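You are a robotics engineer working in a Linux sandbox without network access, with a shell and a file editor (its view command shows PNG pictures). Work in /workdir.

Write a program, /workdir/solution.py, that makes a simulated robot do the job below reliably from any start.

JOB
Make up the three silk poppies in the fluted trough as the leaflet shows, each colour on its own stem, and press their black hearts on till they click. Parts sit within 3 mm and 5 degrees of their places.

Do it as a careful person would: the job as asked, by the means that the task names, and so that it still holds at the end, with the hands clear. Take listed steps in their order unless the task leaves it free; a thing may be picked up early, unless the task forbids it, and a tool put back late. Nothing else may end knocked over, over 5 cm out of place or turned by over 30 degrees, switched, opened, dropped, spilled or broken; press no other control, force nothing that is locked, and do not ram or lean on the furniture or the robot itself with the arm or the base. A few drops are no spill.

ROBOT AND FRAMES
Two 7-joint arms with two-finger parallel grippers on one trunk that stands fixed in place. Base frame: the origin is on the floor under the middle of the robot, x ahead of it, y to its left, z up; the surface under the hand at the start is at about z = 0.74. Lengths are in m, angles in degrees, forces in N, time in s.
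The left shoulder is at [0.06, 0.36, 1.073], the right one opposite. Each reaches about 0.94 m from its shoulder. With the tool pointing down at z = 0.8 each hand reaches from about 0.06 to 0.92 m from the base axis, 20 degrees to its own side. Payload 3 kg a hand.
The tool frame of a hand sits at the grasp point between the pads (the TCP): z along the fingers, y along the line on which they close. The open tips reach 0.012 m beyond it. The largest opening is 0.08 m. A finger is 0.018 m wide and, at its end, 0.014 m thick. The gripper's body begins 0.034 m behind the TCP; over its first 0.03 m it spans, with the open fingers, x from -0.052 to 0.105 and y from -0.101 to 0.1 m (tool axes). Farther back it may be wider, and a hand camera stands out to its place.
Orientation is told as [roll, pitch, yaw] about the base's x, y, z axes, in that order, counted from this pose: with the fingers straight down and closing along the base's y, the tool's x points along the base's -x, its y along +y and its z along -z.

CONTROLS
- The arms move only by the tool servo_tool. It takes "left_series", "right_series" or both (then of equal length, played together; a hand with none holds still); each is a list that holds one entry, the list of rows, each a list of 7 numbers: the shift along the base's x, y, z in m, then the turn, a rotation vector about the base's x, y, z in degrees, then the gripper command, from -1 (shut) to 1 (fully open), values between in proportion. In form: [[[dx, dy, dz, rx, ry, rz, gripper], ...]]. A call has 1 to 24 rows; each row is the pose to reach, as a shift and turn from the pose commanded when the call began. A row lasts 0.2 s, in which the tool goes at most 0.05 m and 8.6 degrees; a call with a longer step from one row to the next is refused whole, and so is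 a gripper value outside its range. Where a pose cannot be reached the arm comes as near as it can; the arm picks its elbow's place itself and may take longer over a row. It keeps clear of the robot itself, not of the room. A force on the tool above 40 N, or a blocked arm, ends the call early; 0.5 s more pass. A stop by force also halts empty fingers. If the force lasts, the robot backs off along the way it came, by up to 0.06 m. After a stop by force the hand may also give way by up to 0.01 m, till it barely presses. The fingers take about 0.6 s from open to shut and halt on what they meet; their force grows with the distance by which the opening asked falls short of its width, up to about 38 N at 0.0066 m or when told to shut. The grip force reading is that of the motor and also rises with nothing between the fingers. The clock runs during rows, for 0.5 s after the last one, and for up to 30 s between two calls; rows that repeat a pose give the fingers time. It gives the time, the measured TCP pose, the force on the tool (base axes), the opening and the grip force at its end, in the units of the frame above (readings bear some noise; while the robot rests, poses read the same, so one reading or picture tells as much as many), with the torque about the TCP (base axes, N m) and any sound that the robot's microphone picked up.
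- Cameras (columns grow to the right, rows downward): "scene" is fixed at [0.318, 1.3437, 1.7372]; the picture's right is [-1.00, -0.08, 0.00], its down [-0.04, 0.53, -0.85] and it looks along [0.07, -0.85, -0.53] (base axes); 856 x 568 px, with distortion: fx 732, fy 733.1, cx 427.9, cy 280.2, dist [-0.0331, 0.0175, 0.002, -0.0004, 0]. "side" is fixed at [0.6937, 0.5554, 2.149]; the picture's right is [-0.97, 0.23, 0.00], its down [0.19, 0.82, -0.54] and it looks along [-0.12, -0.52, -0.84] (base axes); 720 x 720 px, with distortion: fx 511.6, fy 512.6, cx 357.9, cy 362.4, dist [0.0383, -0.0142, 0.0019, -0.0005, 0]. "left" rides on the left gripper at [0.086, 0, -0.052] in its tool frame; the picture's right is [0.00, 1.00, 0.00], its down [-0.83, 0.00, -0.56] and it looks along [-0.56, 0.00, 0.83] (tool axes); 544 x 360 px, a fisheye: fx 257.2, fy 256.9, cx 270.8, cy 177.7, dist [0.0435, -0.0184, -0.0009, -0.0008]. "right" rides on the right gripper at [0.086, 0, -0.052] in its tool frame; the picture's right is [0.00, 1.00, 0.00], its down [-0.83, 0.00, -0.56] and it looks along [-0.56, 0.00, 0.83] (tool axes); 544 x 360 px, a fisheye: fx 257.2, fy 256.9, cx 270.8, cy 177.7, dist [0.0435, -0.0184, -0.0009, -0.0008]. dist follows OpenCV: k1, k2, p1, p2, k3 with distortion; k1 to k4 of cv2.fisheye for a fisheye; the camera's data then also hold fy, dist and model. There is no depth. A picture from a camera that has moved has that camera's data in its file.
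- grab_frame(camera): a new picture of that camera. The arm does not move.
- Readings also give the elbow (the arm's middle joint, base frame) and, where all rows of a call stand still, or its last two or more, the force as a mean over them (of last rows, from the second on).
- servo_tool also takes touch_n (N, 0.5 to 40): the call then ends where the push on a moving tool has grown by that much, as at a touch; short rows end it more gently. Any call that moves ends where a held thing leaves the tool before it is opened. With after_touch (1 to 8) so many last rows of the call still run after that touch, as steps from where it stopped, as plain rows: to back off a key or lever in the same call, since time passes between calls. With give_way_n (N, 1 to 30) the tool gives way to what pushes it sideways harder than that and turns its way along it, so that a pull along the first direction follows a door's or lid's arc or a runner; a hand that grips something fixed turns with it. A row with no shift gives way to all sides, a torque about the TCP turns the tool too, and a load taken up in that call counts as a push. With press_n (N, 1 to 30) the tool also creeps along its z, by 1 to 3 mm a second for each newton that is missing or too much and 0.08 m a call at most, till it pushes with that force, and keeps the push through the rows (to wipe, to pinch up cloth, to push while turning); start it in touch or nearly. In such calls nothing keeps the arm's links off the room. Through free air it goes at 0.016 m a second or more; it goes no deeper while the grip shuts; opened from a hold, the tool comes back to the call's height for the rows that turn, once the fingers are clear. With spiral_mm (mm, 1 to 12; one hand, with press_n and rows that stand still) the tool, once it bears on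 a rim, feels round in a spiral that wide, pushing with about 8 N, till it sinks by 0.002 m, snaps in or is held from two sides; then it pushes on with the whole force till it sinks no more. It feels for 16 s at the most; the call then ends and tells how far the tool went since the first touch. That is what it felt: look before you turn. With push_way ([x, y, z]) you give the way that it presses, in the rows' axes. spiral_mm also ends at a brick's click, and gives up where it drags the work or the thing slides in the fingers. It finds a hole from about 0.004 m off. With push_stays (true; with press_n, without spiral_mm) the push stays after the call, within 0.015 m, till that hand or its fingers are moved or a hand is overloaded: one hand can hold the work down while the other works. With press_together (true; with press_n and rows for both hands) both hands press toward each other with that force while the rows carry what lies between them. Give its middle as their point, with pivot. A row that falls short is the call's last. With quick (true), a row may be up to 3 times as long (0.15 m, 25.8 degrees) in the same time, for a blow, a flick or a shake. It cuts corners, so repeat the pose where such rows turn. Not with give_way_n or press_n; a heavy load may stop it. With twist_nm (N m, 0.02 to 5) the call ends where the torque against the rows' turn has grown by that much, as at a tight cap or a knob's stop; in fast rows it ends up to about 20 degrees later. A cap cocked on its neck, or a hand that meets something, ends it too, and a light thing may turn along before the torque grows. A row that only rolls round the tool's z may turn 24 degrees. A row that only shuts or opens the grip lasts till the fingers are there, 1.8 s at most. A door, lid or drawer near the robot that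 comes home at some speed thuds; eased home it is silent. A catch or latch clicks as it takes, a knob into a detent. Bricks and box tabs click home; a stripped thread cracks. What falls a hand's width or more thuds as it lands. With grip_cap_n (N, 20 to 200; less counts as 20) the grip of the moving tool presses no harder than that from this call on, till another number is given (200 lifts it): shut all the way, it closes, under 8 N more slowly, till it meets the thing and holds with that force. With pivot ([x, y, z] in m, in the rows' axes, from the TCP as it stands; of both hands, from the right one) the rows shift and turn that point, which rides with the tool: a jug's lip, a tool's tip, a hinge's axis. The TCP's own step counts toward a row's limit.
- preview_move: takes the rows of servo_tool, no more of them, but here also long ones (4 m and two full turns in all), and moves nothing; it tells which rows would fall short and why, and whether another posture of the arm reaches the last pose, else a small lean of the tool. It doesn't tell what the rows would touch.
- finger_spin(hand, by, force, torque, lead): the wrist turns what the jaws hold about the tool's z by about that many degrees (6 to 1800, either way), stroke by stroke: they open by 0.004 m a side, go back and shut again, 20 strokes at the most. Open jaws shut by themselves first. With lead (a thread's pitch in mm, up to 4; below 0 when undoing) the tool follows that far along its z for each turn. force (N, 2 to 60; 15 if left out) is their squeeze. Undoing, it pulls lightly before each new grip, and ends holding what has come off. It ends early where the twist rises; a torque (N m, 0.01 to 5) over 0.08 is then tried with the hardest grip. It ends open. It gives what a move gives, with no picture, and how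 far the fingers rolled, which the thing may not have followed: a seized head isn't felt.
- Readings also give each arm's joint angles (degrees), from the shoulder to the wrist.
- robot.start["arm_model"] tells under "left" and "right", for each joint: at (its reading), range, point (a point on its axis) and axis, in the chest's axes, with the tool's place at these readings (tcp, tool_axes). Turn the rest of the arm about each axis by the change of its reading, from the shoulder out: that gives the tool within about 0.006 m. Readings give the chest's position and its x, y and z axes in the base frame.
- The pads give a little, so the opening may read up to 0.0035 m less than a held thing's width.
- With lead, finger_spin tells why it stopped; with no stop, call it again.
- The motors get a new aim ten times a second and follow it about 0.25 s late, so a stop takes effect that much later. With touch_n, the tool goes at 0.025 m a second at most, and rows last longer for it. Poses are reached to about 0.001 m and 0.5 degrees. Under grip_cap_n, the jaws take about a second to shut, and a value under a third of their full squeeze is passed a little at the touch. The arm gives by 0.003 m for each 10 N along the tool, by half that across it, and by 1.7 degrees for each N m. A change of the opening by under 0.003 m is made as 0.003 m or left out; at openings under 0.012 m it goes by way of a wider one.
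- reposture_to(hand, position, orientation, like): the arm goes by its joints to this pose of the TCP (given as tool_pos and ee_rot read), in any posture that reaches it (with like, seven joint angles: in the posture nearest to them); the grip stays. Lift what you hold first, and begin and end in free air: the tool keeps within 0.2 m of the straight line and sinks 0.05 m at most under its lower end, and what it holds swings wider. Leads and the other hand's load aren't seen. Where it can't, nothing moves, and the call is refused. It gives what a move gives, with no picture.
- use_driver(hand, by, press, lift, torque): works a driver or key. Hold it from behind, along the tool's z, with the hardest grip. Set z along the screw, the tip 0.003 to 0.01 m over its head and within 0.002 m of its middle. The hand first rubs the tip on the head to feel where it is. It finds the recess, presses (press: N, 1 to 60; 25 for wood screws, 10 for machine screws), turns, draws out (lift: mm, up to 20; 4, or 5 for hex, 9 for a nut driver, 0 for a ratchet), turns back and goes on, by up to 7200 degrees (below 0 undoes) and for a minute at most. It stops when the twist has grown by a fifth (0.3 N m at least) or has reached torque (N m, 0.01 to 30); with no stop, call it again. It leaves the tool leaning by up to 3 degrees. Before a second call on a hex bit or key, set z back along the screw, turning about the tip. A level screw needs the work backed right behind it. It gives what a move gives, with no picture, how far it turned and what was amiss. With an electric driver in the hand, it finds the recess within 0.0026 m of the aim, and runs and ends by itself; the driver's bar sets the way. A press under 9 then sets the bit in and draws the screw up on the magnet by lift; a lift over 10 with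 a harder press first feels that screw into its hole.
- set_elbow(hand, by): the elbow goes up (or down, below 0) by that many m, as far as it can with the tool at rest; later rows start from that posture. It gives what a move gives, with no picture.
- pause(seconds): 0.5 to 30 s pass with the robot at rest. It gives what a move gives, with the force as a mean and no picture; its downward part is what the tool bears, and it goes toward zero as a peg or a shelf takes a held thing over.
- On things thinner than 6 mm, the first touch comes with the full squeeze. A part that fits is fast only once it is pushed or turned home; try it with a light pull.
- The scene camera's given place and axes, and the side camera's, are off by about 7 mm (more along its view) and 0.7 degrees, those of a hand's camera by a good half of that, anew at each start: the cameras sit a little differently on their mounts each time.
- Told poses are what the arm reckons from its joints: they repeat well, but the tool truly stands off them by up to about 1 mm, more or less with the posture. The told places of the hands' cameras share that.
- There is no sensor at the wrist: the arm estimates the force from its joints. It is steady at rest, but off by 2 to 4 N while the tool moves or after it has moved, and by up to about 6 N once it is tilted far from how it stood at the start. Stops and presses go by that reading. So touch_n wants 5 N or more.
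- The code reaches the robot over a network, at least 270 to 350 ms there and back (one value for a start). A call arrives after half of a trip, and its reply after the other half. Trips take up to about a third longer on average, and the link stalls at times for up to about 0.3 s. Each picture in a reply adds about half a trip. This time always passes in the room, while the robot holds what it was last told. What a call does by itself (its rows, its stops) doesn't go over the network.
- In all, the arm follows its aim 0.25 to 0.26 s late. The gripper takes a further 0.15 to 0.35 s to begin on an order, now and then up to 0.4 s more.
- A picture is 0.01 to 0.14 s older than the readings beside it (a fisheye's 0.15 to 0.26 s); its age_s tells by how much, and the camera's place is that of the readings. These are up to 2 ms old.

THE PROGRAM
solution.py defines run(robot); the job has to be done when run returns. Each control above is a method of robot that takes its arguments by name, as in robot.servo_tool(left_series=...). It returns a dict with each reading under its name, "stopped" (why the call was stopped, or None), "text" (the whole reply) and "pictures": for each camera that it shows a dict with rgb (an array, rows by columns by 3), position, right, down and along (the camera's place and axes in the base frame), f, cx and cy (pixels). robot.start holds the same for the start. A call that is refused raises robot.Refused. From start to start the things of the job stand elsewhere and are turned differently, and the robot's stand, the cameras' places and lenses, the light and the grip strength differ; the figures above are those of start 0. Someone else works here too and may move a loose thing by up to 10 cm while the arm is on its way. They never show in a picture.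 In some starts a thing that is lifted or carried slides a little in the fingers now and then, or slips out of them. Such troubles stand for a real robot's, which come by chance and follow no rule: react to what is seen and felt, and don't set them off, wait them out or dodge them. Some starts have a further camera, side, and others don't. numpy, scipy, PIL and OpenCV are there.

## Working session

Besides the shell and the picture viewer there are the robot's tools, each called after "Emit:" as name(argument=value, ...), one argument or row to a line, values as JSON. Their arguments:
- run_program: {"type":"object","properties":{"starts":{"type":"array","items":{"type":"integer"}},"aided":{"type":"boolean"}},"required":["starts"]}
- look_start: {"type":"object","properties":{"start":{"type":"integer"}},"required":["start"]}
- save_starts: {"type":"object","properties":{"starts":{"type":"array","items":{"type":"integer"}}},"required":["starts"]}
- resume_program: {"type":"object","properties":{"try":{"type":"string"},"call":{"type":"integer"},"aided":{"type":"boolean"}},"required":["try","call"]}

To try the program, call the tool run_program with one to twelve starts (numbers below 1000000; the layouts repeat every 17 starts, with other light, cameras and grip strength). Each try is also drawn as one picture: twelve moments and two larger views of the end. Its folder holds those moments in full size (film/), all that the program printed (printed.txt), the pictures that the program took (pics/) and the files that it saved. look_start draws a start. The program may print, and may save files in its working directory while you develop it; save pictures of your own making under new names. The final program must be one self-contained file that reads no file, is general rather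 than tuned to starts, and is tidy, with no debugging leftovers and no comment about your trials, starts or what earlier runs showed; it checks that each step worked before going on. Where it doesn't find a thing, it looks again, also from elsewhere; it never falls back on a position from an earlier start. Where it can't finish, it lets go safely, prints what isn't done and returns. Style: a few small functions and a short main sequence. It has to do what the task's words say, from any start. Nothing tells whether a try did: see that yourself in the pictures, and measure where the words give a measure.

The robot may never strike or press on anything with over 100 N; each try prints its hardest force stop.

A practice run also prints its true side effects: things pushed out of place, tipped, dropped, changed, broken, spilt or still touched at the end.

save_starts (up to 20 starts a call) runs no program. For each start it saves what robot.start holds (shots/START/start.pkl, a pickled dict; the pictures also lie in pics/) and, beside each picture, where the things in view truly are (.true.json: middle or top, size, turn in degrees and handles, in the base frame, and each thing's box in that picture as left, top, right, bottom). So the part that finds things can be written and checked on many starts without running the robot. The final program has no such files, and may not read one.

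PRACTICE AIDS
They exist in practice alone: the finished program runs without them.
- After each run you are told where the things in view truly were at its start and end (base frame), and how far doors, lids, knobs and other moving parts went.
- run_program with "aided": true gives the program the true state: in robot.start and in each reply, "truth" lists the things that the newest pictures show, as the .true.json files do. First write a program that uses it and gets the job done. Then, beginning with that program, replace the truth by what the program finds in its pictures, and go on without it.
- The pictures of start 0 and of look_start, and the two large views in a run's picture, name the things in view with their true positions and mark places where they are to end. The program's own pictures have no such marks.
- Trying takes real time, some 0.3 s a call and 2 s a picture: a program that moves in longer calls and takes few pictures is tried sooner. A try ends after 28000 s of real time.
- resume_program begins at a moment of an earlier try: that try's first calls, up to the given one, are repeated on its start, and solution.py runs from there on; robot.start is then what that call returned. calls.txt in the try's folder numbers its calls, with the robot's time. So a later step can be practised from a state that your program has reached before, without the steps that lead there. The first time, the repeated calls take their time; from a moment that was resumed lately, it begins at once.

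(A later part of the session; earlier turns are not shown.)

```bash
cd /workdir && cat src/d_survey.py src/e_arm.py
```

```text
# ---------------------------------------------------------------- finding things

BENCH = np.stack(np.meshgrid(np.arange(0.54, 1.13, 0.002), np.arange(-0.56, 0.54, 0.002), [TABLE]), -1)[:, :, 0]
FINGER = np.array([[(-9, 0, -2), (9, 14, 12)], [(-10, 0, -12), (10, 17, 0)], [(-11, 0, -36), (11, 28, -12)]]) / 1000


def finger_boxes(gap):
    """Each finger's tip and root as (low, high) corners in the tool's frame."""
    finger = FINGER + (0, gap / 2, 0)
    return np.concatenate([finger, np.sort(finger * (1, -1, 1), 1)])


def corners(box):
    return np.array(list(itertools.product(*np.transpose(box))))


def without_hand(view):
    palm = [[[0, y, -0.05], [0.024, y + 0.02, -0.034]] for y in np.arange(-0.1, 0.09, 0.02)]
    return view.without(*(place(view.tool, corners(box)) for box in [*finger_boxes(view.gap), *palm]))


def table_colour(views):
    pixels = np.concatenate([view.sample(view.rgb, at)[view.sees(at) > 0] for view in views
                             for at in [view.project(BENCH[::4, ::4])]])
    return np.median(pixels[pixels.sum(1) > np.percentile(pixels.sum(1), 60)], 0)


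def camera_mount(views):
    """How the camera sits off its told place, from where the open finger pads show."""
    views, pads = [view.seen_from(view.tool) for view in views], Thing("pads", "dark")
    pose, _ = search(views[:1], pads, [np.eye(4)], grid(16, 2, 18))
    pose, _ = search(views, pads, [pose], grid(3, 0.75, 3))
    return np.linalg.inv(fit(views, pads, pose, (3, 3, 3, 0.3, 0.3, 0.3), (3, 2, 1.5))[0])


def spots(views, colour, heights, size, count):
    """The places on the bench over which, at these heights, the colour gathers in a patch of about this size."""
    total, seen = np.zeros((2, *BENCH.shape[:2]))
    for view, height in itertools.product(views, heights):
        pixels = view.project(BENCH + UP * height)
        total += view.sample(view.tint(colour), pixels) * view.sees(pixels)
        seen += view.sees(pixels)
    heat, blur = total / np.maximum(seen, len(heights)), size / 0.008
    heat = ndimage.gaussian_filter(heat, blur) - ndimage.gaussian_filter(heat, 3 * blur)
    peaks = (heat == ndimage.maximum_filter(heat, int(4 * blur) + 3)) & (heat > 0.06)
    return BENCH[peaks][np.argsort(-heat[peaks])[:count]]


def nearest_views(views, point, count=2):
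    """The views that show the point best."""
    def worth(view):
        around = view.project(point + grid(20, 10))
        return view.sees(around).mean() / np.linalg.norm(view.camera[:3, 3] - point)
    return sorted(views, key=worth, reverse=True)[:count]


def spins(pose, period, step):
    return [pose @ frame(yaw=yaw) for yaw in np.arange(0, period or 1, step)]


def ends_at_top(views, stem, pose):
    """How clearly the green ends where this stem's top would be (0 to 1)."""
    def green(low, high):
        pixels = [view.project(place(pose, np.linspace(low, high, 6)[:, None] * UP)) for view in views]
        return sum((view.sample(cv2.dilate(view.tint("green"), None), at) * view.sees(at)).sum()
                   for view, at in zip(views, pixels)) / max(sum(view.sees(at).sum() for view, at in zip(views, pixels)), 1)
    return green(stem.shape.height - 0.018, stem.shape.height - 0.006) - green(stem.shape.height + 0.008, stem.shape.height + 0.02)


def crowned(views, heart, pose):
    """How clearly the yellow top of this heart shows in the best of the views (0 to 1)."""
    crown = place(pose, heart.shape.grids[0][-3:].reshape(-1, 3) / 1000)
    return max(np.sort(view.sample(view.tint("gold"), view.project(crown)))[-25:].mean() for view in views)


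def seeds(views, thing):
    """The places at which a thing like this one may be."""
    shape = thing.shape
    if thing.kind == "foam":
        return spots(views, "green", [shape.height], 0.2, 2)
    if "stem" in thing.kind and not shape.turn:
        return spots(views, "green", np.arange(0.04, 0.135, 0.01), 0.006, 6) + UP * 0.004
    colours = ("gold", "black") if thing.kind == "heart" else (thing.colour,)
    return np.concatenate([spots(views, colour, [shape.middle[2]], min(SHAPES[thing.kind].width, shape.width), 14) for colour in colours])


def lay_over(views, thing, seed):
    """The pose in which the thing, standing or lying near the seed, best matches the views, and how well."""
    shape, is_stem = thing.shape, "stem" in thing.kind
    step, shifts = (3, grid(39, 3)) if thing.kind == "foam" else (3, grid(6, 1.5)) if is_stem else (12, grid(10, 2))
    pose, _ = search(views, thing, spins(frame(seed), shape.spin, step), shifts)
    for _ in range(2 if is_stem and shape.turn else 0):
        pose, _ = fit(views, thing, pose, (3, 3, 0, 0, 0, 3), (4, 2))
        pose, _ = search(views, thing, spins(pose, 360, 180), np.outer(np.arange(-0.11, 0.11, 0.002), pose[:3, 0]))
    pose, share = fit(views, thing, pose, (3, 3, 1, 2, 2, 0) if is_stem and not shape.turn else (3, 3, 1, 0, 0, 8), (3, 2, 1.5))
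    return pose, search(views, thing, [pose], grid(0, 1))[1], share


def sightings(views, thing):
    """Where things like this one are in the views, as (score, thing)."""
    for seed in seeds(views, thing):
        pose, score, _ = lay_over(nearest_views(views, seed + UP * thing.shape.hold), thing, seed)
        if thing.kind == "heart":
            score = 0.7 * score + 0.3 * crowned(views, thing, pose)
        elif "stem" in thing.kind and not thing.shape.turn:
            score = (score + ends_at_top(views, thing, pose)) / 2
        yield score, Thing(thing.kind, thing.colour, pose, thing.shape)


def attitudes(thing):
    """The thing in each of the ways in which it can come to rest."""
    return [Thing(thing.kind, thing.colour, thing.pose, shape) for shape in (SHAPES[thing.kind], *FALLEN[thing.kind])]


# ---------------------------------------------------------------- the arms

HAND = np.array([[(-0.024, -0.104, -0.05), (0.024, 0.104, -0.034)], [(-0.033, -0.104, -0.115), (0.033, 0.104, -0.05)],
                 [(-0.053, -0.017, -0.082), (-0.03, 0.017, -0.043)], [(0.03, -0.016, -0.096), (0.08, 0.016, -0.063)],
                 [(0.074, -0.016, -0.082), (0.096, 0.016, -0.047)], [(0.09, -0.016, -0.082), (0.112, 0.016, -0.058)],
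                 [(-0.05, -0.05, -0.29), (0.05, 0.05, -0.105)]])
HAND_CORNERS = np.concatenate([corners(box) for box in HAND])
FOREARM = np.array([(back, side * out, radius) for side in (1, -1) for back, out, radius in
                    ((0, 0, 0.06), (0, 0.08, 0.055), (0.08, 0.07, 0.045), (0.15, 0.04, 0.055), (0.22, 0, 0.06))])
OPEN, REACH = 0.08, 0.716


class Arm:
    """`pose` is where the tool was last sent, `held` what it holds and `grip` that thing's pose in the tool's frame.
    `sag` is how much too high the camera sees the held thing, `doubt` is set when the grip has proved no good,
    and `snaps` counts the clicks heard."""

    def __init__(self, robot, side):
        self.robot, self.side, self.reply = robot, side, robot.start
        self.sign = 1 if side == "left" else -1
        self.shoulder = np.add(robot.start["chest position"], (0.06, 0.36 * self.sign, 0))
        self.pose, self.gap, self.held, self.grip = self.measured(), OPEN, None, None
        self.mount, self.white, self.sag, self.doubt, self.snaps = np.eye(4), None, 0, False, 0

    def read(self, name):
        return np.array(self.reply[f"{self.side}_{name}"])

    def measured(self):
        pose = frame(self.read("tool_pos"), pitch=180)
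        return turned(pose, Rotation.from_euler("xyz", self.read("ee_rot"), degrees=True).as_rotvec(degrees=True), pose[:3, 3])

    def heading(self, tool):
        """The hand's heading, counted the way round that this arm's last joint can turn."""
        return wrap(heading_of(tool) + 55 * self.sign) - 55 * self.sign

    def path(self, stops, step):
        """The poses on straight lines from here through these stops."""
        poses = []
        for start, end in zip((self.pose, *stops), stops):
            headings, shift = (self.heading(start), self.heading(end)), (end - start)[:3, 3]
            first, last = (frame(yaw=-heading) @ shifted(pose, -pose[:3, 3]) for heading, pose in zip(headings, (start, end)))
            turn = turn_between(first, last)
            count = int(max(np.linalg.norm(shift) / step, np.hypot(np.ptp(headings), np.linalg.norm(turn)) / 7)) + 1
            poses += [frame(start[:3, 3] + share * shift, np.interp(share, (0, 1), headings)) @ turned(first, turn * share, np.zeros(3))
                      for share in np.arange(1, count + 1) / count]
        return poses

    def go(self, *stops, gap=None, step=0.035, **options):
        """Goes through these poses in straight lines; with none, only works the fingers."""
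        self.gap = self.gap if gap is None else min(gap, OPEN)
        poses = self.path(stops, step) or [self.pose] * 2
        for first in range(0, len(poses), 22):
            rows = [[*(pose - self.pose)[:3, 3].tolist(), *turn_between(self.pose, pose).tolist(), float(2 * self.gap / OPEN - 1)]
                    for pose in poses[first:first + 22]]
            self.reply = self.robot.servo_tool(**{f"{self.side}_series": [rows]}, **options)
            self.pose, self.snaps = poses[first + len(rows) - 1], self.snaps + ("snap" in self.reply["text"])
            if self.reply["stopped"]:
                self.pose = self.measured()
                if "touch_n" not in options or "left the tool" in self.reply["stopped"]:
                    raise Trouble(f"the {self.side} arm stopped: {self.reply['stopped']}")
                return

    def arrive(self, *stops, **options):
        """Goes through free air, and checks that the hand got there with what it holds."""
        self.go(*stops, **options)
        if np.linalg.norm((self.measured() - self.pose)[:3, 3]) > 0.004:
            self.pose = self.measured()
            raise Trouble(f"the {self.side} arm fell short")
        if self.held and not self.grips(self.held):
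            raise Trouble(f"the {self.held} has left the fingers")

    def raise_elbow(self):
        """Left to itself the elbow sinks to one side, move by move."""
        sideways = unit(np.cross(UP, self.wrist(self.pose) - self.shoulder))
        if abs((self.read("elbow") - self.shoulder) @ sideways) > 0.06:
            self.reply = self.robot.set_elbow(hand=self.side, by=0.3)

    def squeeze(self, thing, force):
        self.go(gap=0, grip_cap_n=force)
        if abs(self.read("finger_gap") - thing.shape.width) > 0.005:
            raise Trouble(f"the fingers did not close on the {thing}")

    def grips(self, thing):
        return self.read("finger_gap") > max(0.0025, thing.shape.width / 3)

    def lag(self):
        """How far the tool stays above where it was sent."""
        return self.read("tool_pos")[2] - self.pose[2, 3]

    def look(self):
        picture = self.robot.grab_frame(camera=self.side)["pictures"][self.side]
        view = View(picture, self.read("finger_gap"), self.mount, self.white)
        self.pose = view.tool
        return without_hand(view)

    def calibrate(self, views):
        """Learns the camera's colours and true place from its first views, and returns them corrected."""
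        self.white = table_colour(views)
        self.mount = camera_mount([View(view.picture, OPEN, self.mount, self.white) for view in views])
        return [without_hand(View(view.picture, OPEN, self.mount, self.white)) for view in views]

    def wrist(self, tool):
        """The middle of the wrist joint, which stands off the tool's axis toward the shoulder."""
        on_axis = tool[:3, 3] - 0.207 * tool[:3, 2]
        inward = self.shoulder - on_axis
        return on_axis + 0.088 * unit(inward - (inward @ tool[:3, 2]) * tool[:3, 2])

    def twist(self, tool):
        """About where the last joint stands."""
        inward = self.shoulder - tool[:3, 3]
        level = self.heading(tool) - np.degrees(np.arctan2(-inward[1], -inward[0]))
        return self.sign * (level + wrap(np.degrees(np.arctan2(inward @ tool[:3, 1], inward @ tool[:3, 0])) - level))

    def slack(self, tool):
        """How much farther the arm could stretch at this pose; negative where it doesn't get there."""
        if not -200 < self.twist(tool) < 110 or self.sign * tool[1, 3] < -0.24:
            return -1.0
        return REACH - np.linalg.norm(self.wrist(tool) - self.shoulder)

    def within(self, tool):
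        """The pose, drawn in toward the shoulder as far as it takes to reach it."""
        inward = self.shoulder - self.wrist(tool)
        return shifted(tool, unit(inward * [1, 1, 0]) * np.clip(1.2 * (np.linalg.norm(inward) + 0.002 - REACH), 0, 0.15))

    def clearance(self, tool, gap, points):
        """How far hand, camera and forearm keep from the table and from these points."""
        wrist = self.wrist(tool)
        back = unit(self.shoulder + 0.1 * UP - wrist)
        balls = wrist + FOREARM[:, :2] @ np.array([back, unit(np.cross(tool[:3, 2], back))])
        low, high = np.concatenate([HAND, finger_boxes(gap)]).transpose(1, 2, 0)[..., None]
        local = tool[:3, :3].T @ points.T - (tool[:3, 3] @ tool[:3, :3])[:, None]
        local = local[:, None, (np.abs(local[0] - 0.03) < 0.115) & (np.abs(local[1]) < 0.135) & (local[2] < 0.04)]
        from_hand = np.sqrt((np.maximum(np.maximum(low - local, local - high), 0) ** 2).sum(0).min(initial=1))
        from_forearm = (cdist(balls, points[points[:, 2] > wrist[2] - 0.1]).min(1, initial=1) - FOREARM[:, 2]).min()
        return min(from_hand, from_forearm, 2 * (place(tool, HAND_CORNERS)[:, 2].min() - TABLE))
```

```bash
cd /workdir && cat src/f_bench.py src/g_plan.py
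```

```text
# ---------------------------------------------------------------- what stands where

HOLE_TOP, HOLE_DEPTH = 0.0525, 0.0345
STEM_FLOORS = [TABLE + 0.004, TABLE + HOLE_TOP - HOLE_DEPTH]  # in the rack and in the trough
FLOWERS = [("medium stem", "blue", 0.085), ("long stem", "cream", 0.0), ("short stem", "red", -0.085)]
STEPS = ["stem", "leaves", "calyx", "ring", "cup", "heart"]
TURN = {"leaves": 25, "ring": 0, "cup": 36}                                           # against the trough
CARRY = {"leaves": 0.02, "calyx": 0.024, "ring": 0.016, "cup": 0.011, "heart": 0.0045}  # down the tip, before letting go
SEAT = {"calyx": 0.027, "ring": 0.018, "cup": 0.013, "heart": 0.009}                    # under the stem's top
COLLAR = {"short stem": 0.0655, "medium stem": 0.0765, "long stem": 0.088}


class Flower:
    """`parts` are the things that are in place, the stem first; `along` is its hole's place in the trough."""

    def __init__(self, stem, colour, along):
        self.stem, self.colour, self.along, self.parts = stem, colour, along, []
        self.arm, self.clicked = None, False

    def __str__(self):
        return f"{self.colour} poppy"

    def needs(self, step):
        return self.stem if step == "stem" else step, self.colour if step in ("ring", "cup") else "black" if step == "heart" else "green"

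    def top(self):
        return np.append(self.parts[0].pose[:2, 3], self.seat("stem") + SHAPES[self.stem].height)

    def seat(self, kind):
        """The height at which a part's foot comes to rest."""
        on_stem = 0 if "stem" in kind else COLLAR[self.stem] if kind == "leaves" else SHAPES[self.stem].height - SEAT[kind]
        return TABLE + HOLE_TOP - HOLE_DEPTH + on_stem


class Bench:
    """`home` is the trough's own place while it is slid aside; `mirages` are places where a part only seemed to be."""

    def __init__(self, robot):
        self.robot, self.arms = robot, [Arm(robot, "left"), Arm(robot, "right")]
        self.flowers = [Flower(*flower) for flower in FLOWERS]
        self.trough, self.rack, self.leaflet = Thing("trough", "cream"), Thing("rack", "cream"), Thing("leaflet", "white")
        self.loose = [Thing(*flower.needs(step)) for step in STEPS for flower in self.flowers]
        self.home, self.mirages = None, []

    def hole(self, along):
        return place(self.trough.pose, (along, 0, HOLE_TOP))

    def leaflet_yaw(self, part):
        return yaw_of(self.trough.pose) + TURN.get(part.kind, 0)

    def in_sight(self, kind, colour):
        things = [thing for thing in self.loose if (thing.kind, thing.colour) == (kind, colour) and thing.pose is not None]
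        if not things:
            raise Trouble(f"the {colour} {kind} is not to be seen")
        return things

    def mounted(self):
        return [part for flower in self.flowers for part in flower.parts]

    def points(self, *skip):
        """Points on everything that could be in the way."""
        skip = [*skip, *(arm.held for arm in self.arms)]
        things = [self.trough, self.rack, self.leaflet, *self.loose, *self.mounted()]
        return np.concatenate([np.full((1, 3), 9.0)] + [thing.points() for thing in things if thing.pose is not None and thing not in skip])

    def holder(self):
        return next((arm for arm in self.arms if arm.held), None)

    def find_trough(self, tours):
        score, foam = max((sighting for views in tours for sighting in sightings(views, Thing("foam", "green"))),
                          key=lambda sighting: sighting[0], default=(0, None))
        if score < 0.35:
            raise Trouble("the trough is not to be seen")
        pose = frame((*foam.pose[:2, 3], TABLE), wrap(yaw_of(foam.pose) + 90, 180) - 90)
        if self.trough.pose is None or np.abs(place(pose, self.trough.shape.sparse) - self.trough.points()).max() > 0.008:
            self.move_trough(pose)

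    def move_trough(self, pose):
        for part in self.mounted():
            part.pose = pose @ np.linalg.inv(self.trough.pose) @ part.pose
        self.trough.pose = pose

    def find_leaflet(self, views):
        """The leaflet is told by the red and the blue poppy that are printed side by side near its lower edge."""
        best = 0.8
        reds, blues = (list(sightings(views, Thing("disc", colour))) for colour in ("red", "blue"))
        for (red_score, red), (blue_score, blue) in itertools.product(reds, blues):
            across = (red.pose - blue.pose)[:2, 3]
            score = red_score + blue_score - 50 * abs(np.linalg.norm(across) - 0.127)
            if score > best and across[1] > 0.09:
                best, yaw = score, np.degrees(np.arctan2(-across[0], across[1]))
                self.leaflet.pose = frame((*red.pose[:2, 3], TABLE), yaw) @ frame((-0.024, 0.036, 0))
        if self.leaflet.pose is None:
            raise Trouble("the leaflet is not to be seen")

    def can_be(self, thing):
        """Whether a thing can be where it seems to be: within reach, and clear of all that is known already."""
        middle = place(thing.pose, UP * min(thing.shape.hold, thing.shape.height / 2))
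        large = [other for other in (self.leaflet, self.trough, self.rack) if other.pose is not None]
        under = [other for other in large if other.covers(middle, SHAPES[thing.kind].width / 3)]
        stands = "stem" in thing.kind and not thing.shape.turn
        return (min(np.linalg.norm((middle - arm.shoulder)[:2]) for arm in self.arms) < 0.91
                and np.linalg.norm(self.points() - middle, axis=1).min() > 0.011
                and (self.leaflet not in under and (bool(under) or self.rack.pose is None) if stands else not under))

    def doubts(self, thing):
        """How often a part has been looked for here in vain."""
        return sum(np.linalg.norm((thing.pose[:3, 3] - mirage)[:2]) < 0.015 for mirage in self.mirages)

    def masks(self, thing):
        """The known things that this one could be mistaken for, as clouds of points."""
        alike = [other for other in (self.rack, self.trough, *self.loose) if other.colour == thing.colour and other.pose is not None]
        return [self.leaflet.points(), place(self.trough.pose, SHAPES["foam"].sparse), *(other.points() for other in alike)]

    def find_loose(self, tours):
        """Gives each loose thing the best sighting of its kind that nothing else accounts for.
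        Those that may have fallen over come last, and are looked for in every attitude."""
        tours = [[view.without(*(part.points() for part in self.mounted())) for view in views] for views in tours]
        upset = {str(thing) for thing in self.loose if thing.upset}
        for thing in self.loose:
            thing.pose, thing.upset = None, True
        for name, alike in itertools.groupby(sorted(self.loose, key=lambda thing: str(thing) in upset), str):
            alike = list(alike)
            models, masks = (attitudes(alike[0]), self.masks(alike[0])) if name in upset else (attitudes(alike[0])[:1], [])
            found = [sighting for views in tours for model in models
                     for sighting in sightings([view.without(*masks) for view in views], model)]
            for score, seen in sorted(found, key=lambda sighting: 0.15 * self.doubts(sighting[1]) - sighting[0]):
                if alike and score > 0.32 and self.can_be(seen):
                    thing = alike.pop()
                    thing.pose, thing.shape, thing.upset = seen.pose, seen.shape, name in upset or score < 0.45
            self.find_rack()

    def find_rack(self):
        """The rack is what the three stems first stand in."""
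        feet = [thing.pose[:3, 3] for thing in self.loose if "stem" in thing.kind and thing.pose is not None]
        if self.rack.pose is None and len(feet) == 3:
            row = max((a - b for a, b in itertools.combinations(feet, 2)), key=np.linalg.norm)
            self.rack.pose = frame((*np.mean(feet, 0)[:2], TABLE), np.degrees(np.arctan2(row[1], row[0])))

    def free_spots(self, part):
        """Bare places at which a part can be set down: two that both hands reach, and one to either side."""
        places = BENCH[::5, ::5].reshape(-1, 3)
        free = np.minimum(cKDTree(self.points(part)[:, :2]).query(places[:, :2])[0], 0.085) - (places[:, 0] < 0.595)
        found = []
        for wish in ((0.64, 0.06), (0.64, -0.06), (0.7, 0.3), (0.7, -0.3)):
            best = np.argmax(free - 0.3 * np.linalg.norm(places[:, :2] - wish, axis=1))
            found += [places[best]] if free[best] > 0.04 else []
            free -= np.linalg.norm(places - places[best], axis=1) < 0.05
        return found


def rest_pose(arm, y=0.4):
    return tool_frame((0.62 if arm.held else 0.57, arm.sign * y, 1.02), 0, 12)


def steer(bench, arm, end, gap=None):
    """Takes the hand to a pose by the lowest way that keeps clear of everything."""
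    start, points = arm.pose, bench.points()
    tree, opening = cKDTree(points), max(gap or 0, arm.read("finger_gap"))

    def clear(pose):
        room = arm.clearance(pose, opening, points) if arm.slack(pose) > -0.004 else -1
        return min(room, tree.query(place(pose @ arm.grip, arm.held.shape.sparse))[0].min()) if arm.held else room

    def margin(route):
        return min(clear(pose) - min(0.025, *(room + 0.2 * np.linalg.norm((pose - near)[:3, 3]) for near, room in ends))
                   for pose in arm.path(route, 0.015))

    if clear(end) <= 0:
        raise Trouble(f"the {arm.side} hand has no room where it should go")
    ends = [(pose, clear(pose) - 0.004) for pose in (start, end)]
    routes = [[end]] if np.linalg.norm((end - start)[:3, 3]) < 0.1 or min(start[2, 3], end[2, 3]) > 0.87 else []
    for back, height in itertools.product((0, 0.08, 0.16), np.arange(0.88, 1.17, 0.04)):
        over = [arm.within(shifted(pose, (-back * (pose[0, 3] > 0.64), 0, max(height - pose[2, 3], 0)))) for pose in (start, end)]
        routes.append([*over, end])
    route = next((route for route in routes if margin(route) > 0), None) or max(routes, key=margin)
    if margin(route) < -0.015:
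        raise Trouble(f"the {arm.side} hand has no clear way")
    arm.raise_elbow()
    arm.arrive(*route, gap=gap)


def travel(bench, arm, end, gap=None):
    """Takes the hand to a pose, once the other hand is out of the way."""
    for other in bench.arms:
        if other is not arm and np.linalg.norm((other.pose - rest_pose(other))[:3, 3]) > 0.02:
            steer(bench, other, rest_pose(other))
    steer(bench, arm, end, gap)


def without_held(view, arm):
    return view.without(place(view.tool @ arm.grip, arm.held.shape.sparse * [1.15, 1.15, 1])) if arm.held else view


def survey(bench, sideways=0.0):
    """Looks over the bench with the hands that are free: for the trough and, with both, for everything else."""
    tours = []
    for arm in [arm for arm in bench.arms if not arm.held]:
        views = []
        for y in (0.08, 0.24, 0.4):
            travel(bench, arm, rest_pose(arm, y + sideways), OPEN)
            views.append(arm.look())
        tours.append(arm.calibrate(views) if arm.white is None else views)
    bench.find_trough(tours)
    if len(tours) == 2:
        bench.find_leaflet(tours[0] + tours[1])
        bench.find_loose(tours)


# ---------------------------------------------------------------- choosing a grip and a way

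HOVER, ASIDE, ABOVE = 0.035, 0.035, 0.007
TILTS, NOTCH = np.array([-45, -40, -30, -20, -10, 0, 5, 10, 15, 20, 25, 30, 35]), 4
HEADINGS = wrap(np.arange(0, 360, NOTCH))
LEANING = np.outer(TILTS == -45, HEADINGS == 0) | np.outer(TILTS == 35, HEADINGS == -180)
ENOUGH = 2


class Site:
    """A place at which a thing is gripped or let go, with the height over it from which the hand looks."""

    def __init__(self, bench, thing, pose, hover=None, skip=(), flower=None):
        self.thing, self.pose, self.flower = thing, pose, flower
        self.hover = hover or (0.055 if "stem" in thing.kind else HOVER)
        self.points = bench.points(thing, *skip)
        self.points = self.points[np.linalg.norm(self.points - pose[:3, 3], axis=1) < 0.45]

    def tool(self, heading, tilt):
        """The grip from just above; a part that has fallen is taken with the lowest corner of the fingertips."""
        shape = self.thing.shape
        tool = tool_frame(place(self.pose, UP * shape.hold) + UP * ABOVE, heading, tilt)
        corner = place(tool, (0.009 * np.sign(tilt), 0, 0.012))
        if shape.turn:
            return shifted(tool, (*self.pose[:2, 3], TABLE + max(0.0003, shape.hold - 0.008)) - corner)
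        return shifted(tool, UP * max(TABLE + 0.0015 - corner[2], 0))

    def opening(self, tool):
        """How wide the fingers have to be to get round the thing."""
        local = place(np.linalg.inv(tool) @ self.pose, self.thing.shape.sparse)
        return min(2 * np.abs(local[np.abs(local[:, 0]) < 0.014, 1]).max(initial=0) + 0.013, OPEN)

    def lookouts(self, arm, tool):
        over = shifted(tool, UP * self.hover)
        return [arm.within(over @ frame(offset)) for offset in ((-0.045, 0, -0.055), (0, ASIDE, 0), (0, -ASIDE, 0))]

    def room(self, arm, tool):
        """How well the hand can work here like this: about the mm that it has to spare."""
        slack = min(arm.slack(tool), arm.slack(shifted(tool, UP * self.hover)))
        if slack < 0 or (self.flower and tilt_of(tool) < -4):
            return -99
        opening = self.opening(tool)
        clear = arm.clearance(tool, opening, self.points)
        if clear > 0:
            clear = min(clear, *(min(arm.clearance(pose, opening, self.points), arm.slack(pose) + 0.024) for pose in self.lookouts(arm, tool)))
        awkward = abs(tilt_of(tool) - 15) / 8 + abs(arm.twist(tool)) / 50
        return min(1000 * clear, 12 + 1000 * slack, 24) / (1 + awkward / 18)

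    def rooms(self, arms):
        """The room for each arm, tilt and grip; a grip is the hand's heading, counted from the thing's."""
        tools = [[self.tool(grip + yaw_of(self.pose), tilt) for grip in HEADINGS] for tilt in TILTS]
        return np.array([[[self.room(arm, tool) for tool in row] for row in tools] for arm in arms])

    def best(self, arms, scores):
        """The arm and the tool's pose with the highest of these scores."""
        arm, tilt, grip = np.unravel_index(scores.argmax(), scores.shape)
        return arms[arm], self.tool(HEADINGS[grip] + yaw_of(self.pose), TILTS[tilt])

    def handiest(self, arms, upright=0, turn=0):
        """The arm and the tool's pose that suit best, also for turning the thing by this angle.
        On a poppy, the arm that last worked there knows best where it is."""
        rooms = self.rooms(arms)
        scores = grippable(self.thing, np.min([by_grip(rooms, angle) for angle in np.linspace(0, turn, 4)], 0))
        scores *= np.reshape([0.5 if self.flower and arm is not self.flower.arm else 1 for arm in arms], (-1, 1, 1))
        return self.best(arms, np.where(scores > ENOUGH, scores - upright * TILTS[:, None], scores - 99))


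def by_grip(rooms, turn):
    """The rooms for each grip, once the thing is turned by this angle."""
    return np.roll(rooms, -int(round(turn / NOTCH)), 2)


def grippable(thing, rooms):
    """The rooms, less for grips in which the pads would turn the thing: leaves are best taken between their blades,
    petals where they are narrowest, and what lies on its side across its axis."""
    if thing.shape.spin == 360:
        return np.where(wrap(HEADINGS, 180) == 0, rooms, -99)
    if thing.shape.spin == 72:
        return rooms * (1 - np.abs(wrap(HEADINGS, 36)) / 50)
    askew = np.abs(wrap(HEADINGS, 180)) * (thing.kind == "leaves")
    return np.where(askew > 60, -99, rooms * np.where(askew > 25, 0.5, 1 - askew / 250))


def goal_site(bench, flower, thing):
    if "stem" in thing.kind:
        return Site(bench, thing, frame(bench.hole(flower.along) - UP * HOLE_DEPTH), flower=flower)
    pose = frame(flower.top() - UP * CARRY[thing.kind], bench.leaflet_yaw(thing))
    return Site(bench, thing, pose, HOVER + CARRY[thing.kind], flower.parts, flower)


def ways_aside(bench, thing, stations=None, onward=24):
    """Ways to leave the thing at these sites, or on the bare table; `onward` is the room, by grip, for the leg after."""
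    found, onward = [], grippable(thing, onward)
    for station in [Site(bench, thing, frame(spot)) for spot in bench.free_spots(thing)] if stations is None else stations:
        rooms = station.rooms(bench.arms)
        found += [(station, yaw, by_grip(rooms, yaw), 0.45 * np.minimum(by_grip(rooms, yaw), onward).max()) for yaw in HEADINGS]
    return found


def ways(bench, flower, thing):
    """Each place and turn at which the thing may be let go, as (site, yaw, rooms by grip, how good the way on is).
    To be gripped anew, a stem can be left in an empty hole, and any other part on the table.
    A part that is still tipped over is left so that the hand can lean far over its top."""
    if thing.shape.fall > 20:
        return None, ways_aside(bench, thing, onward=24 * LEANING)
    goal, spin = goal_site(bench, flower, thing), thing.shape.spin or NOTCH
    rooms, holes = goal.rooms(bench.arms), None
    found = [(goal, yaw_of(goal.pose) + turn, by_grip(rooms, turn), 99) for turn in range(0, 360, spin)]
    if "stem" in thing.kind:
        holes = [goal_site(bench, other, thing) for other in bench.flowers if other is not flower and not other.parts]
    return goal, found + ways_aside(bench, thing, holes, np.max([way[2] for way in found], 0))


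def both(first, second):
    """The lesser of two rooms, and a little more where the other one is ample."""
    return np.minimum(first, second) * (1 + np.clip(first, 0, 24) / 200) * (1 + np.clip(second, 0, 24) / 200)


def choose_grip(bench, things, found):
    """Of these things, the one that is best taken, as (score, site, arm, tool)."""
    onward = np.max([both(rooms, worth) for _, _, rooms, worth in found], 0)
    choices = []
    for thing in things:
        site = Site(bench, thing, thing.pose)
        scores = both(grippable(thing, site.rooms(bench.arms)), onward)
        choices.append((scores.max(), site, *site.best(bench.arms, scores)))
    return best_of(choices)


def righted_grip(thing, tool):
    """How a fallen part will sit in this tool, counted in the frame that it has once it is turned up."""
    lying = frame(place(thing.pose, UP * thing.shape.hold), heading_of(tool) + 180 * (tilt_of(tool) > 0), thing.shape.turn)
    return np.linalg.inv(tool) @ lying @ frame(-UP * thing.shape.righted.hold)


def choose_righting(bench, flower, thing):
    """The best grip on a fallen part, as (score, site, arm, tool): the hand leans one way to take it, and the other way
    to put it down. A stem can go straight to its hole; the others are first stood on the table."""
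    site, righted, choices = Site(bench, thing, thing.pose), Thing(thing.kind, thing.colour, shape=thing.shape.righted), []
    stations = [goal_site(bench, flower, righted)] if "stem" in thing.kind else [
        Site(bench, righted, frame(spot), skip=[thing]) for spot in bench.free_spots(thing)]
    sides = range(0, 360, {360: 360, 72: 36, 0: 12}[thing.shape.spin])
    for arm, tilt in itertools.product(bench.arms, [*range(-58, -8, 3), *range(10, 38, 3)]):
        tools = [site.tool(yaw_of(thing.pose) + side + 180 * (tilt > 0), tilt) for side in sides]
        here, tool = best_of((site.room(arm, tool), tool) for tool in tools)
        upright = np.linalg.inv(righted_grip(thing, tool))
        onward = max(station.room(arm, frame(station.pose[:3, 3], yaw) @ upright) for station in stations for yaw in HEADINGS[::2])
        choices.append((both(here, onward), site, arm, tool))
    return best_of(choices)


def choose_drop(arm, found):
    """The best place for what the arm holds, and the thing's pose there."""
    def score(way):
        return both(way[0].room(arm, frame(way[0].pose[:3, 3], way[1]) @ np.linalg.inv(arm.grip)), way[3])
    site, yaw, _, _ = best = max(found, key=score)
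    if score(best) < ENOUGH:
        raise Trouble(f"there is no room to put the {arm.held} anywhere")
    return site, frame(site.pose[:3, 3], yaw)


def choose_trough_grip(bench, shift):
    """The best grip for sliding the trough by this much, as (room, arm, tool): across its middle, or across an end."""
    trough, others = bench.trough, bench.points(bench.trough, *bench.mounted())
    passing = np.concatenate([others - share * shift for share in np.linspace(0.1, 1, 10)])
    if trough.covers(passing, 0.004) or (trough.points() + shift)[:, 0].min() < 0.575:
        return -99, None, None
    points, choices = np.concatenate([bench.points(), passing]), []
    for arm, along, side, tilt in itertools.product(bench.arms, (0, -0.116, 0.116), (0, 180), (10, 30, 44, 48)):
        tool = tool_frame(place(trough.pose, (along, 0, 0.051)), yaw_of(trough.pose) + side, tilt)
        room = min(arm.clearance(tool, OPEN, points), arm.slack(tool), arm.slack(shifted(tool, shift)))
        choices.append((min(1000 * room, 5) - abs(arm.twist(tool)) / 500 - tilt / 200, arm, tool))
    return best_of(choices)
```

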